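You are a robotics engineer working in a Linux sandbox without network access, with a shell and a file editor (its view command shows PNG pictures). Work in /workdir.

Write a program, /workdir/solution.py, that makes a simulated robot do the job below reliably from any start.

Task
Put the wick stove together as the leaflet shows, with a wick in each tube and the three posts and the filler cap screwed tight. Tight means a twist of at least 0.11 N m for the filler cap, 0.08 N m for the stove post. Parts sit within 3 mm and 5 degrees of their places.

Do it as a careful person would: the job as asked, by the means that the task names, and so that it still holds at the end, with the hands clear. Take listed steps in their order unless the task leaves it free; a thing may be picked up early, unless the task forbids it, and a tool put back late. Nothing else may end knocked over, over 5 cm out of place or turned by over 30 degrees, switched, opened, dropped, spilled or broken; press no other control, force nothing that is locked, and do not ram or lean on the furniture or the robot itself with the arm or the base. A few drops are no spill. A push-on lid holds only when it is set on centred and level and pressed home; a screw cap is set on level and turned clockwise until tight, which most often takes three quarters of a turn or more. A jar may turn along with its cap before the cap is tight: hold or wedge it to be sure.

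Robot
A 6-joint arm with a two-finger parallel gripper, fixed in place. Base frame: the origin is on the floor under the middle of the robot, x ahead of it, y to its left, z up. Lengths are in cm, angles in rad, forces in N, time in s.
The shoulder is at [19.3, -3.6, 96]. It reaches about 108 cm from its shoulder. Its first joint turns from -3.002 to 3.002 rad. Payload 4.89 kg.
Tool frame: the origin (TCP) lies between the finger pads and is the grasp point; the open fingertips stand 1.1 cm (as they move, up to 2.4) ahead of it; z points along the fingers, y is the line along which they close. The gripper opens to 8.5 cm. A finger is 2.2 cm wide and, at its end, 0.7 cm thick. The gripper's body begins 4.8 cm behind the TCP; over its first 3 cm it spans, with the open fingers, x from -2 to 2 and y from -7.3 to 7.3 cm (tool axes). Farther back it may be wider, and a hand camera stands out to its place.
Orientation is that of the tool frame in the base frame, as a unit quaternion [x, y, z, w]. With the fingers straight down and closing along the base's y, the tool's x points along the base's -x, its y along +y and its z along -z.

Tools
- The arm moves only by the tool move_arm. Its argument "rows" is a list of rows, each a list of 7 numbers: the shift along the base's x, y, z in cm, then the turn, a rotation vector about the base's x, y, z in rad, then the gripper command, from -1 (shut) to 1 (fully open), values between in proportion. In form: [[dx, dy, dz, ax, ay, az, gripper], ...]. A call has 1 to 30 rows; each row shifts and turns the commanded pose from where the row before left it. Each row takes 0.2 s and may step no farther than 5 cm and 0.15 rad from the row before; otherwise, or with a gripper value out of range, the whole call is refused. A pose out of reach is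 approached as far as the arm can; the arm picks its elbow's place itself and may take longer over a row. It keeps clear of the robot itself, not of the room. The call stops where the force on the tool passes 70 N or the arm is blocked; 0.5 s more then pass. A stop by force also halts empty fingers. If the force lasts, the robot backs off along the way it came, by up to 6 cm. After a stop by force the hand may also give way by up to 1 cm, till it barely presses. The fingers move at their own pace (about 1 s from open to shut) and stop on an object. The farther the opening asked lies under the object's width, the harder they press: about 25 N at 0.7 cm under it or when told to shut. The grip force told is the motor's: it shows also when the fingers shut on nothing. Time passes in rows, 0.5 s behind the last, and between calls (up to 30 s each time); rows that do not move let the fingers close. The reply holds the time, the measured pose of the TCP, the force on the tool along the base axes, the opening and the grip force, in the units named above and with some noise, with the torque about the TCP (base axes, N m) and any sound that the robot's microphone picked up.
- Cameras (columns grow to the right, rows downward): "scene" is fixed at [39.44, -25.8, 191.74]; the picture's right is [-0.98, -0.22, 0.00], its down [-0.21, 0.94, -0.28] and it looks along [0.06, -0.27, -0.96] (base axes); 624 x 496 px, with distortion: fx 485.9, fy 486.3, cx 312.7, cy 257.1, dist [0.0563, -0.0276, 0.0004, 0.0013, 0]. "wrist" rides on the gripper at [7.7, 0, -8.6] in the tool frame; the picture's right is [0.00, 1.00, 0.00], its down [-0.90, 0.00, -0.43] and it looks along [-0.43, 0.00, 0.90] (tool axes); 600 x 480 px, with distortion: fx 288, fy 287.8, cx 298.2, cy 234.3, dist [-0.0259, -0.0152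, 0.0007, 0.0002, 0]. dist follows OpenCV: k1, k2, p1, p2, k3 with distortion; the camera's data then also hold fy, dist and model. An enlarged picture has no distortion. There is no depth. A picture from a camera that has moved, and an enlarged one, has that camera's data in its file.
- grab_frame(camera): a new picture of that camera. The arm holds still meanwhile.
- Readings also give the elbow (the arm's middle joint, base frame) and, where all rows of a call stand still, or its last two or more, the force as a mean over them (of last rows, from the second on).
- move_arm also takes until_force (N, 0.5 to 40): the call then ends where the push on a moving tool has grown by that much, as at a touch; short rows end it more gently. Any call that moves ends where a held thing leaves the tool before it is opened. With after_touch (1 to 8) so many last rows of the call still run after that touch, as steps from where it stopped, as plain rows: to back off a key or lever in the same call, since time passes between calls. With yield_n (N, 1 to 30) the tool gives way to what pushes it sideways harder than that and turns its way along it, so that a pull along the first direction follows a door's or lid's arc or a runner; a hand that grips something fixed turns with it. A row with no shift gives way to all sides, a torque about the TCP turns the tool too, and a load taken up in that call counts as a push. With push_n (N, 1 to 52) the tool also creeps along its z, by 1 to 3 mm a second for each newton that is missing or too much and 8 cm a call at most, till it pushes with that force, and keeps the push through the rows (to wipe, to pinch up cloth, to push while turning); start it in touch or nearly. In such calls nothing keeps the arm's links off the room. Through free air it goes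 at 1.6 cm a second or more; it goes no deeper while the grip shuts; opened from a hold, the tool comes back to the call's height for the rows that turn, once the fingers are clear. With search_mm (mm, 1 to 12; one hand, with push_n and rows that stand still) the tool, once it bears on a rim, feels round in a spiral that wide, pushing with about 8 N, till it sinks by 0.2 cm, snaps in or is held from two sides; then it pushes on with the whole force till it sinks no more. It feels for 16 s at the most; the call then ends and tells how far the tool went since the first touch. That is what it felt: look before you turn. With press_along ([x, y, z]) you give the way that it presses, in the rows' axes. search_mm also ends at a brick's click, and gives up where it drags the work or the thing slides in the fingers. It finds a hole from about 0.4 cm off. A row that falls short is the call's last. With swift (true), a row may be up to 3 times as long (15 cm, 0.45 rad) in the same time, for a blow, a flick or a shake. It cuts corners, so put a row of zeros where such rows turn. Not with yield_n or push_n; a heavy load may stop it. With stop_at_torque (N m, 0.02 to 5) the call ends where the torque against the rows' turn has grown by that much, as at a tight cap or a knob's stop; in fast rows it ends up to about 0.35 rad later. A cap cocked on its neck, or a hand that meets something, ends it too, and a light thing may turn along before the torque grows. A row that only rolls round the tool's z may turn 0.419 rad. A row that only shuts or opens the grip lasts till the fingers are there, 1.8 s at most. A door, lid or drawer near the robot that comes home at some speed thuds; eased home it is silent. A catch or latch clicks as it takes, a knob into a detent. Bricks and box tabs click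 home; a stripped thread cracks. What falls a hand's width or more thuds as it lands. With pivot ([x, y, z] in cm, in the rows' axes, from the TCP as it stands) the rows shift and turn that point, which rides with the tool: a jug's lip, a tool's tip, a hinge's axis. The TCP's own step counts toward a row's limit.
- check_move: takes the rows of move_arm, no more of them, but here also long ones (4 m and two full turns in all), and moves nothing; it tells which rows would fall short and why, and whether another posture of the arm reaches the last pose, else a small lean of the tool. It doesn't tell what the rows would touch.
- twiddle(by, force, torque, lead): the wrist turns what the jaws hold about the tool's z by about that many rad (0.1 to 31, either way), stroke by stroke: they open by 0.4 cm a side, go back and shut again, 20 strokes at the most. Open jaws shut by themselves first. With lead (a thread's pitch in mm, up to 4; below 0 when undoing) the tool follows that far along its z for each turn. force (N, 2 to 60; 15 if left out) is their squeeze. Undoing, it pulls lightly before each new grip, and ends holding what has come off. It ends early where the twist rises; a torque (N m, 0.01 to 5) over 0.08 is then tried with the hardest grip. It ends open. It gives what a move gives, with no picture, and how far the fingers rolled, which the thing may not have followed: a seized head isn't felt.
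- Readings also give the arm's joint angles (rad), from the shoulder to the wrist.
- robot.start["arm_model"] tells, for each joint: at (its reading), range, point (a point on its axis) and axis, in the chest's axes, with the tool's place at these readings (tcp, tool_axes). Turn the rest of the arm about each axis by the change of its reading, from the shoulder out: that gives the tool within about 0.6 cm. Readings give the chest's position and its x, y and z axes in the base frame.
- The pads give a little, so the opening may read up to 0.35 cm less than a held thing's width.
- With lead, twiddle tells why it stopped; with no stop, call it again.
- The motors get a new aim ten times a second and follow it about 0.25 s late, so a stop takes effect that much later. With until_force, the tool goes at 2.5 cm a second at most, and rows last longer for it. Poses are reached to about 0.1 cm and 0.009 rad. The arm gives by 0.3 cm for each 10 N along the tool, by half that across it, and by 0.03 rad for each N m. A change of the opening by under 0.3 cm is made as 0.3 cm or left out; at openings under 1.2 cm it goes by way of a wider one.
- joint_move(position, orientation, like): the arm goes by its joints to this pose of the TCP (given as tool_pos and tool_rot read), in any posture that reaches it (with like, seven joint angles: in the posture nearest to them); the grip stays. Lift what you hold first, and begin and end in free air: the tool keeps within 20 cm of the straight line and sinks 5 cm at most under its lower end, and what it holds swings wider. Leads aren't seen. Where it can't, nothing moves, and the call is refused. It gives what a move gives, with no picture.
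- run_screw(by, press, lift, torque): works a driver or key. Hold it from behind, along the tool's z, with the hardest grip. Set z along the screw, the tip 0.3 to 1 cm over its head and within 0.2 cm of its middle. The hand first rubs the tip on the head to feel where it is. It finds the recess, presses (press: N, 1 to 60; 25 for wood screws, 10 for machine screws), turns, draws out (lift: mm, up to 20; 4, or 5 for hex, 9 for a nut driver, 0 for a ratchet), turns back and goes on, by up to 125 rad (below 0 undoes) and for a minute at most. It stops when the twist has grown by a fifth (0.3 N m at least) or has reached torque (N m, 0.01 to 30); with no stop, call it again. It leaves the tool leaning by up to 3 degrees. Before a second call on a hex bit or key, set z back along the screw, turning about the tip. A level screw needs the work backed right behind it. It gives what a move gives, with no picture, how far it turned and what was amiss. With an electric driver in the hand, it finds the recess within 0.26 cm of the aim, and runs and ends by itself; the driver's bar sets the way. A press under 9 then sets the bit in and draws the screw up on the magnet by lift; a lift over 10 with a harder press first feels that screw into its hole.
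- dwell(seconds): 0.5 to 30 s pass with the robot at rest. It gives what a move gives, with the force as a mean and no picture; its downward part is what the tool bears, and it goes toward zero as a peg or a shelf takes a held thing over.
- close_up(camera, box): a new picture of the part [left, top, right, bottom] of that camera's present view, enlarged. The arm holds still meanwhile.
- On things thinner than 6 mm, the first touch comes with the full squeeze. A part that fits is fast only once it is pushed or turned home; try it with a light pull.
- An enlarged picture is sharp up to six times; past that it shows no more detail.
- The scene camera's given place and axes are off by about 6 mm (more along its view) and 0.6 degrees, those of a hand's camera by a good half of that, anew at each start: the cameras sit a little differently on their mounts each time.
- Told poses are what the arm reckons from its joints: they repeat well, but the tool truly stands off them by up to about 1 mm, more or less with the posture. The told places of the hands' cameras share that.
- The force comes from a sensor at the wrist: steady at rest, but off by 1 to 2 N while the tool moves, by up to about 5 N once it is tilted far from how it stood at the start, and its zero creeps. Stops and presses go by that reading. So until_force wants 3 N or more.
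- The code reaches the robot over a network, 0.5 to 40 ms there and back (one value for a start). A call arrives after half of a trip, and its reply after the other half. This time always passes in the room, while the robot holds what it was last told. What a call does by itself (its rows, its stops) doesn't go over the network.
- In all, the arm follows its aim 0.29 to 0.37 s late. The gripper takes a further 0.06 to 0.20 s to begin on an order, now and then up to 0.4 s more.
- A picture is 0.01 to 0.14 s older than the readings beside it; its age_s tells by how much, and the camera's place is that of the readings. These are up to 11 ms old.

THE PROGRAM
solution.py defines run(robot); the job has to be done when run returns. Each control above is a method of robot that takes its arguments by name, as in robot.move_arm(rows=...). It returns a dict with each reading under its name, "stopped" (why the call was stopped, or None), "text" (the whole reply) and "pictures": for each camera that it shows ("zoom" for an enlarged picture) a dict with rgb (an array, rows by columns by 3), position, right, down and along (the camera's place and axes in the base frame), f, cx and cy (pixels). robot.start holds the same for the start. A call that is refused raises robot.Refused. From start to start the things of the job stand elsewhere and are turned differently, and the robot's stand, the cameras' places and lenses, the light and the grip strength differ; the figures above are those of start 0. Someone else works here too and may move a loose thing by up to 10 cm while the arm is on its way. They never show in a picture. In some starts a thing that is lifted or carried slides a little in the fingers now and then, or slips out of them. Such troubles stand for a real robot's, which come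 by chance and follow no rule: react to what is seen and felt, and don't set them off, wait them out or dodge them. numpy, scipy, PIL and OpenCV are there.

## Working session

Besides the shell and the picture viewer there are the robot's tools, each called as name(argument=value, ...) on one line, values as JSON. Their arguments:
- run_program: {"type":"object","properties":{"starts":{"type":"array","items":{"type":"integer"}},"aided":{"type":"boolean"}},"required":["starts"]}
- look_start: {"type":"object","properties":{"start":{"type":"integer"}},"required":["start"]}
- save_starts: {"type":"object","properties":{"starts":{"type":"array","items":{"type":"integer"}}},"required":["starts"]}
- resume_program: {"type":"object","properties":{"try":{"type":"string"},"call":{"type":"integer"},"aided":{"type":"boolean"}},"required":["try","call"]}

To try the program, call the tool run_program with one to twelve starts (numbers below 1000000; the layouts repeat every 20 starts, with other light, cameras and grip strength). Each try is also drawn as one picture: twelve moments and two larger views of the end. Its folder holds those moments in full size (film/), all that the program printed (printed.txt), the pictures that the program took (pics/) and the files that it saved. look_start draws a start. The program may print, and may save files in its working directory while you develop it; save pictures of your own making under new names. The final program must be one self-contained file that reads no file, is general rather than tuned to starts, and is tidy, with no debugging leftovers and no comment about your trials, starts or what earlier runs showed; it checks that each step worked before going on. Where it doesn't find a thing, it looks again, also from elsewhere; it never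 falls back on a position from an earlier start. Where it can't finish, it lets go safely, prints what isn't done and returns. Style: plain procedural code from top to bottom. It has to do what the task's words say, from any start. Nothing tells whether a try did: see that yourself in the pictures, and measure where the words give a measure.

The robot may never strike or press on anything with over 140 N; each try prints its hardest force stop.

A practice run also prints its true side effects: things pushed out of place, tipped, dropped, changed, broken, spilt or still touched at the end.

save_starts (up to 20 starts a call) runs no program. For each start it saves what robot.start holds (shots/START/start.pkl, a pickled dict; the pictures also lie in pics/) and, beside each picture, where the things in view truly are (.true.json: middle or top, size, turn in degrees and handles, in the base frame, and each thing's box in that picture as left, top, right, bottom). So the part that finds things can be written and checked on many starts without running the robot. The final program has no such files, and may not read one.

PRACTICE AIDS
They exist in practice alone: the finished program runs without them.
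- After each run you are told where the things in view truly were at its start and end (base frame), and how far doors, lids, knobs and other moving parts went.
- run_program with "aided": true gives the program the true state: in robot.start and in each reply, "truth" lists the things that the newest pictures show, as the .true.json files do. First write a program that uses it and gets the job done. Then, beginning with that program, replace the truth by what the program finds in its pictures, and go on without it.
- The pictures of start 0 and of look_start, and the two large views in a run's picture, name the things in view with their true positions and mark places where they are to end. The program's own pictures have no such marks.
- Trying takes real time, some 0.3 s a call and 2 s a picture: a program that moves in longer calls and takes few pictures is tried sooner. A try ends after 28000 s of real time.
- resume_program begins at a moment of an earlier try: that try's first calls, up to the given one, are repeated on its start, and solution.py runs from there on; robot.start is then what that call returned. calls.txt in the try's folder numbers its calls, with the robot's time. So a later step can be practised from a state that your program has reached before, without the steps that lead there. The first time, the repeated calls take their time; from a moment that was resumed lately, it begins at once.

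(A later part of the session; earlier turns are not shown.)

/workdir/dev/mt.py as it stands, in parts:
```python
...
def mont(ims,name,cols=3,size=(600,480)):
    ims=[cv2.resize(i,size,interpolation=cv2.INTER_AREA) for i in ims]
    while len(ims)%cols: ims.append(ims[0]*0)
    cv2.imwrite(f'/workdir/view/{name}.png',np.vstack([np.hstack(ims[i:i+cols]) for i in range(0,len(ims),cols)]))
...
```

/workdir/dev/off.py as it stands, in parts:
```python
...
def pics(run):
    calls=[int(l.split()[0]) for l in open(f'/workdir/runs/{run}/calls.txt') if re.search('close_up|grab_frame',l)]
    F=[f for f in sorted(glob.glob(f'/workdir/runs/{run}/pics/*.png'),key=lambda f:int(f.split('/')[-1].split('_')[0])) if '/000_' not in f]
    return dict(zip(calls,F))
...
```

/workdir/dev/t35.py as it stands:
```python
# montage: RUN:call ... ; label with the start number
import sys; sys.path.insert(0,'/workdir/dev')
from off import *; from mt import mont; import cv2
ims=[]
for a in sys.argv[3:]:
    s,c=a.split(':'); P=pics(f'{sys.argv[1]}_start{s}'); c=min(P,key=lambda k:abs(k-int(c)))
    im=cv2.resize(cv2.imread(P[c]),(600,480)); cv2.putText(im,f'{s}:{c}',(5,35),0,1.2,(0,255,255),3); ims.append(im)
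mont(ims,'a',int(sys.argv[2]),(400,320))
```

View /workdir/view/a.png

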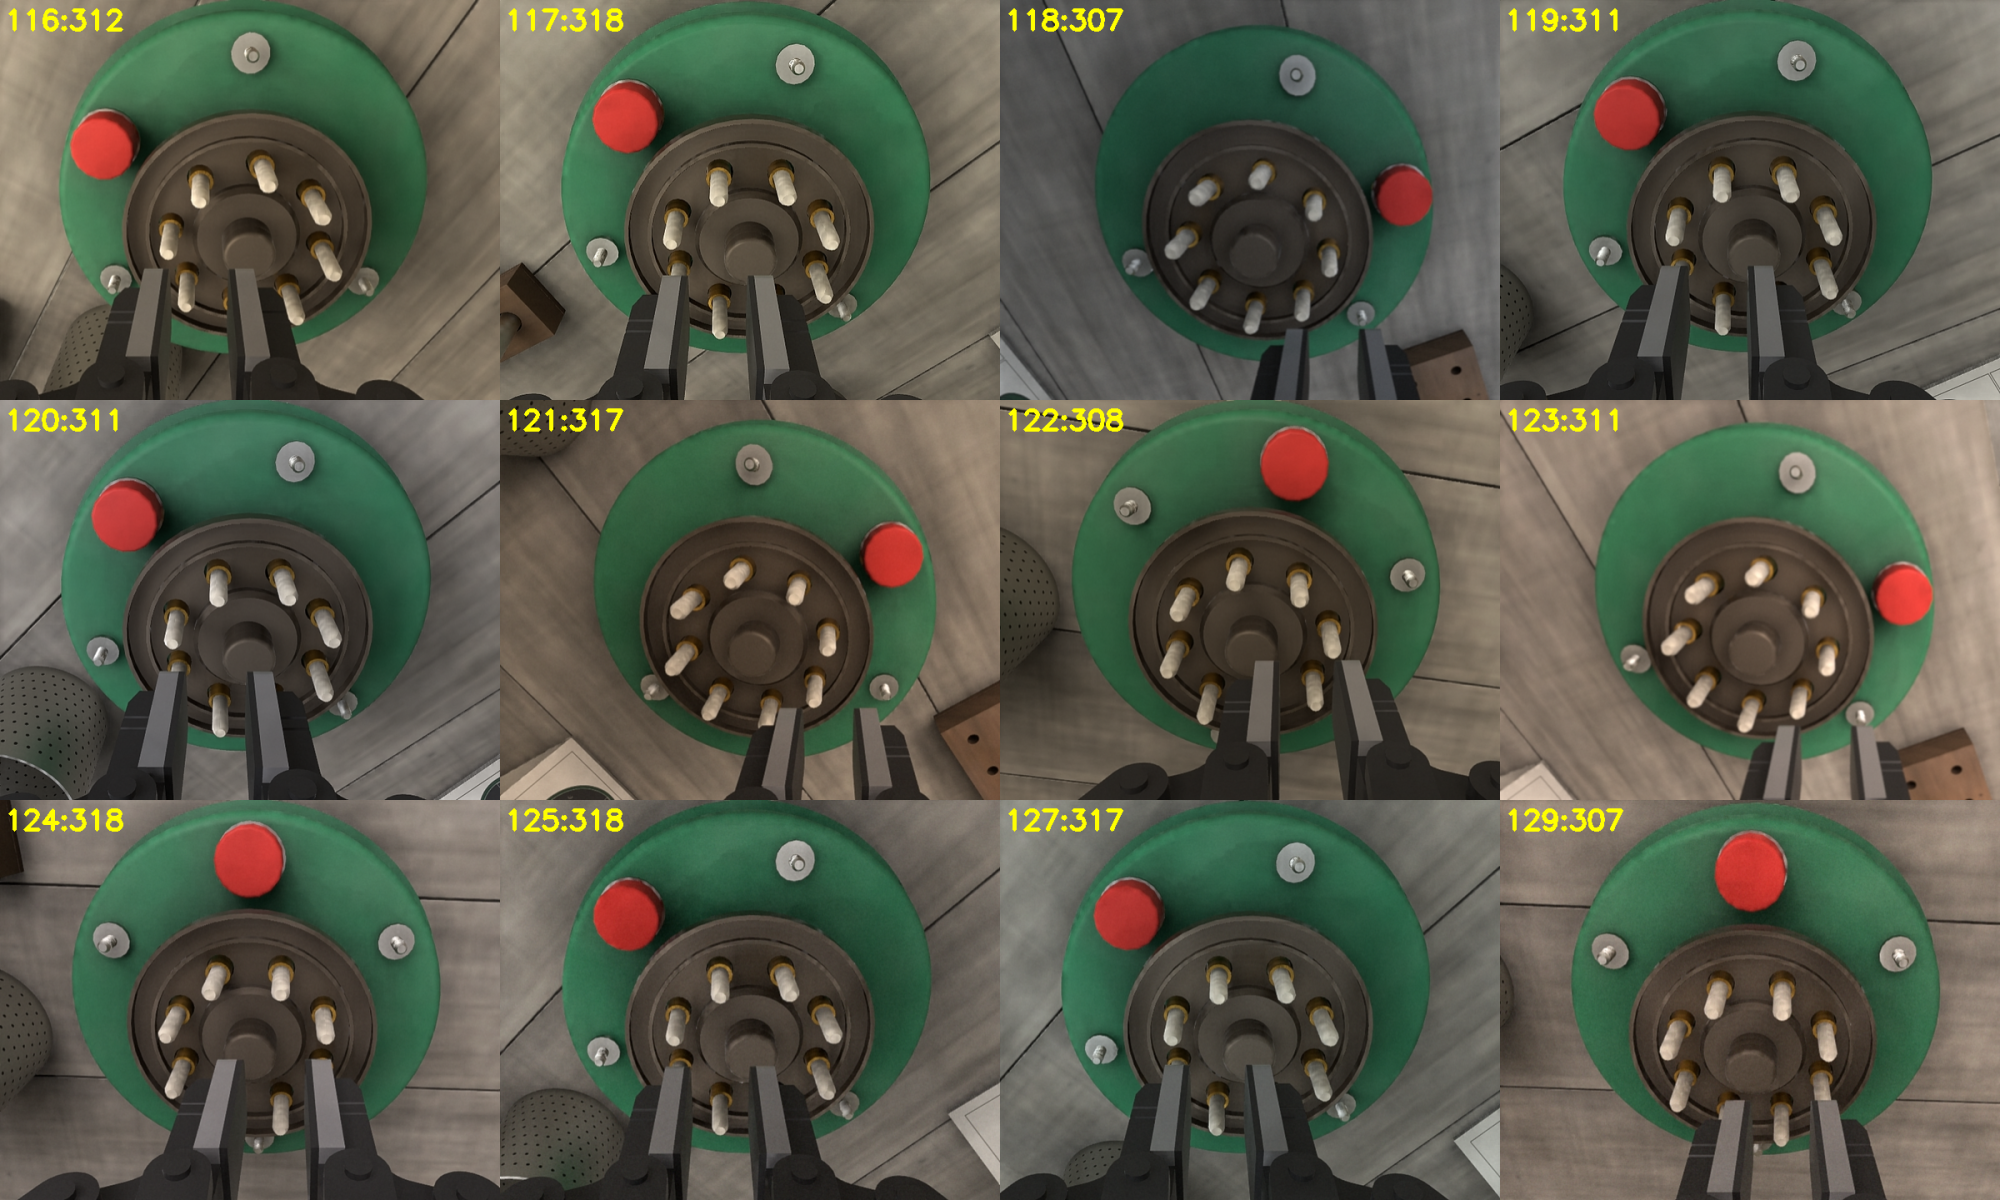

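```bash
cd /workdir && python3 - <<'E'
import sys; sys.path.insert(0,'/workdir/dev')
from off import *; from mt import mont; import cv2
ims=[]
for s,c in ((116,237),(117,240),(119,235),(120,234),(122,235),(124,241),(125,238),(127,237),(129,230)):
    P=pics(f'087_start{s}'); k=[x for x in P if x<c][-2]
    im=cv2.resize(cv2.imread(P[k]),(600,480)); cv2.putText(im,f'{s}:{k}',(5,35),0,1.1,(0,255,255),3); ims.append(im)
mont(ims,'b',5,(400,320))
for s,a,b in ((118,336,362),(121,345,385),(119,460,482),(124,42,70),(127,320,345),(127,443,468)):
    print(s,[c for c in pics(f'087_start{s}') if a<=c<=b])
E
python3 dev/t35.py 087 5 118:338 118:347 118:348 118:353 118:360 121:349 121:356 121:361 121:371 121:378 119:469 119:474 119:477 124:50 124:56 127:329 127:334 127:337 127:453 127:458
```

```text
118 [338, 347, 348, 349, 353, 361]
121 [345, 349, 357, 361, 363, 365, 367, 370, 375, 380, 381, 383, 384]
119 [462, 470, 475, 476, 478, 479]
124 [43, 51, 56, 57, 59, 60, 66, 67]
127 [322, 327, 332, 333, 335, 336, 338, 339, 342]
127 [445, 453, 458, 459, 461, 462, 468]
```

View /workdir/view/b.png

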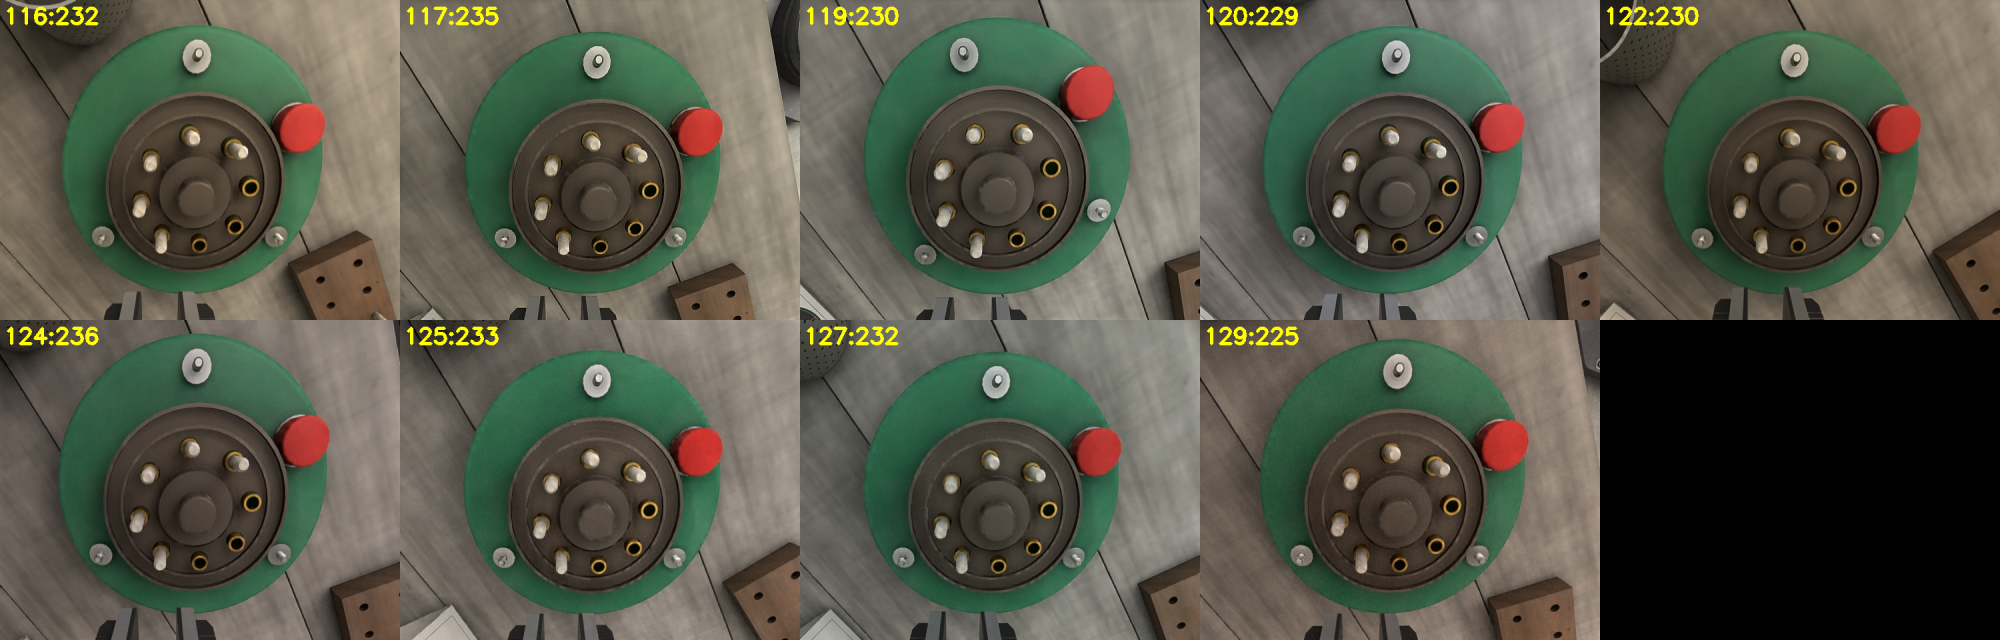

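View /workdir/view/a.png

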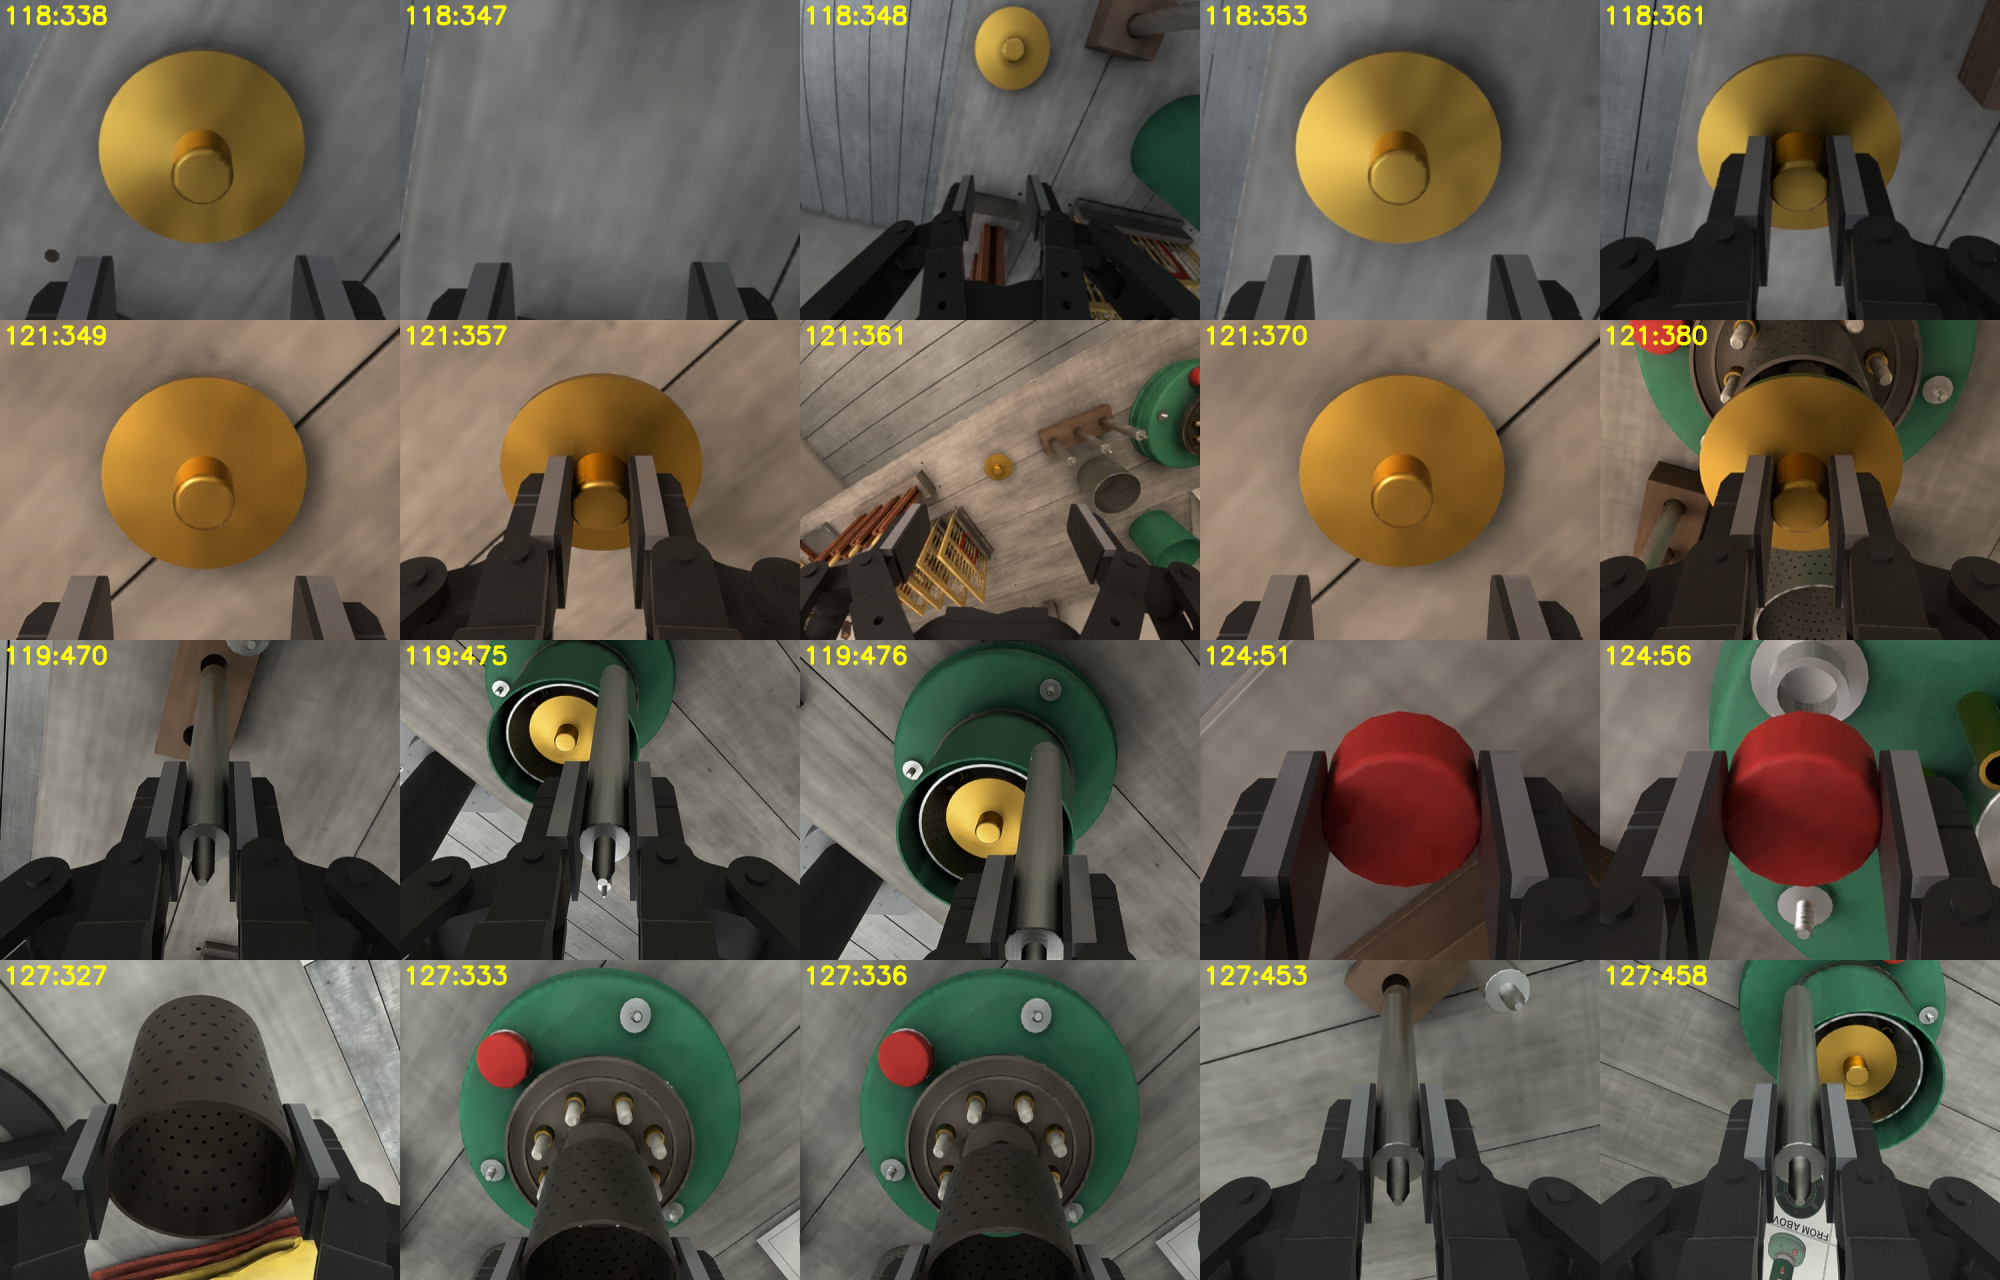

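```bash
cd /workdir && cmp solution.py runs/087_start116/solution.py && echo "identical to the tested file"; grep -nE "open\(|pickle|truth|runs/|sleep|dwell|import " solution.py; grep -n "print(" solution.py; python3 -m pyflakes solution.py
```

```text
identical to the tested file
5:import re
6:from types import SimpleNamespace
8:import cv2
9:import numpy as np
10:from scipy.spatial.transform import Rotation
1573:        print(f"Stopped: {trouble}. Not fitted: {', '.join(piece.kind.name for piece in left)}.")
1577:        print(f"The hand is not clear: {trouble}.")
python3.13: No module named pyflakes
```

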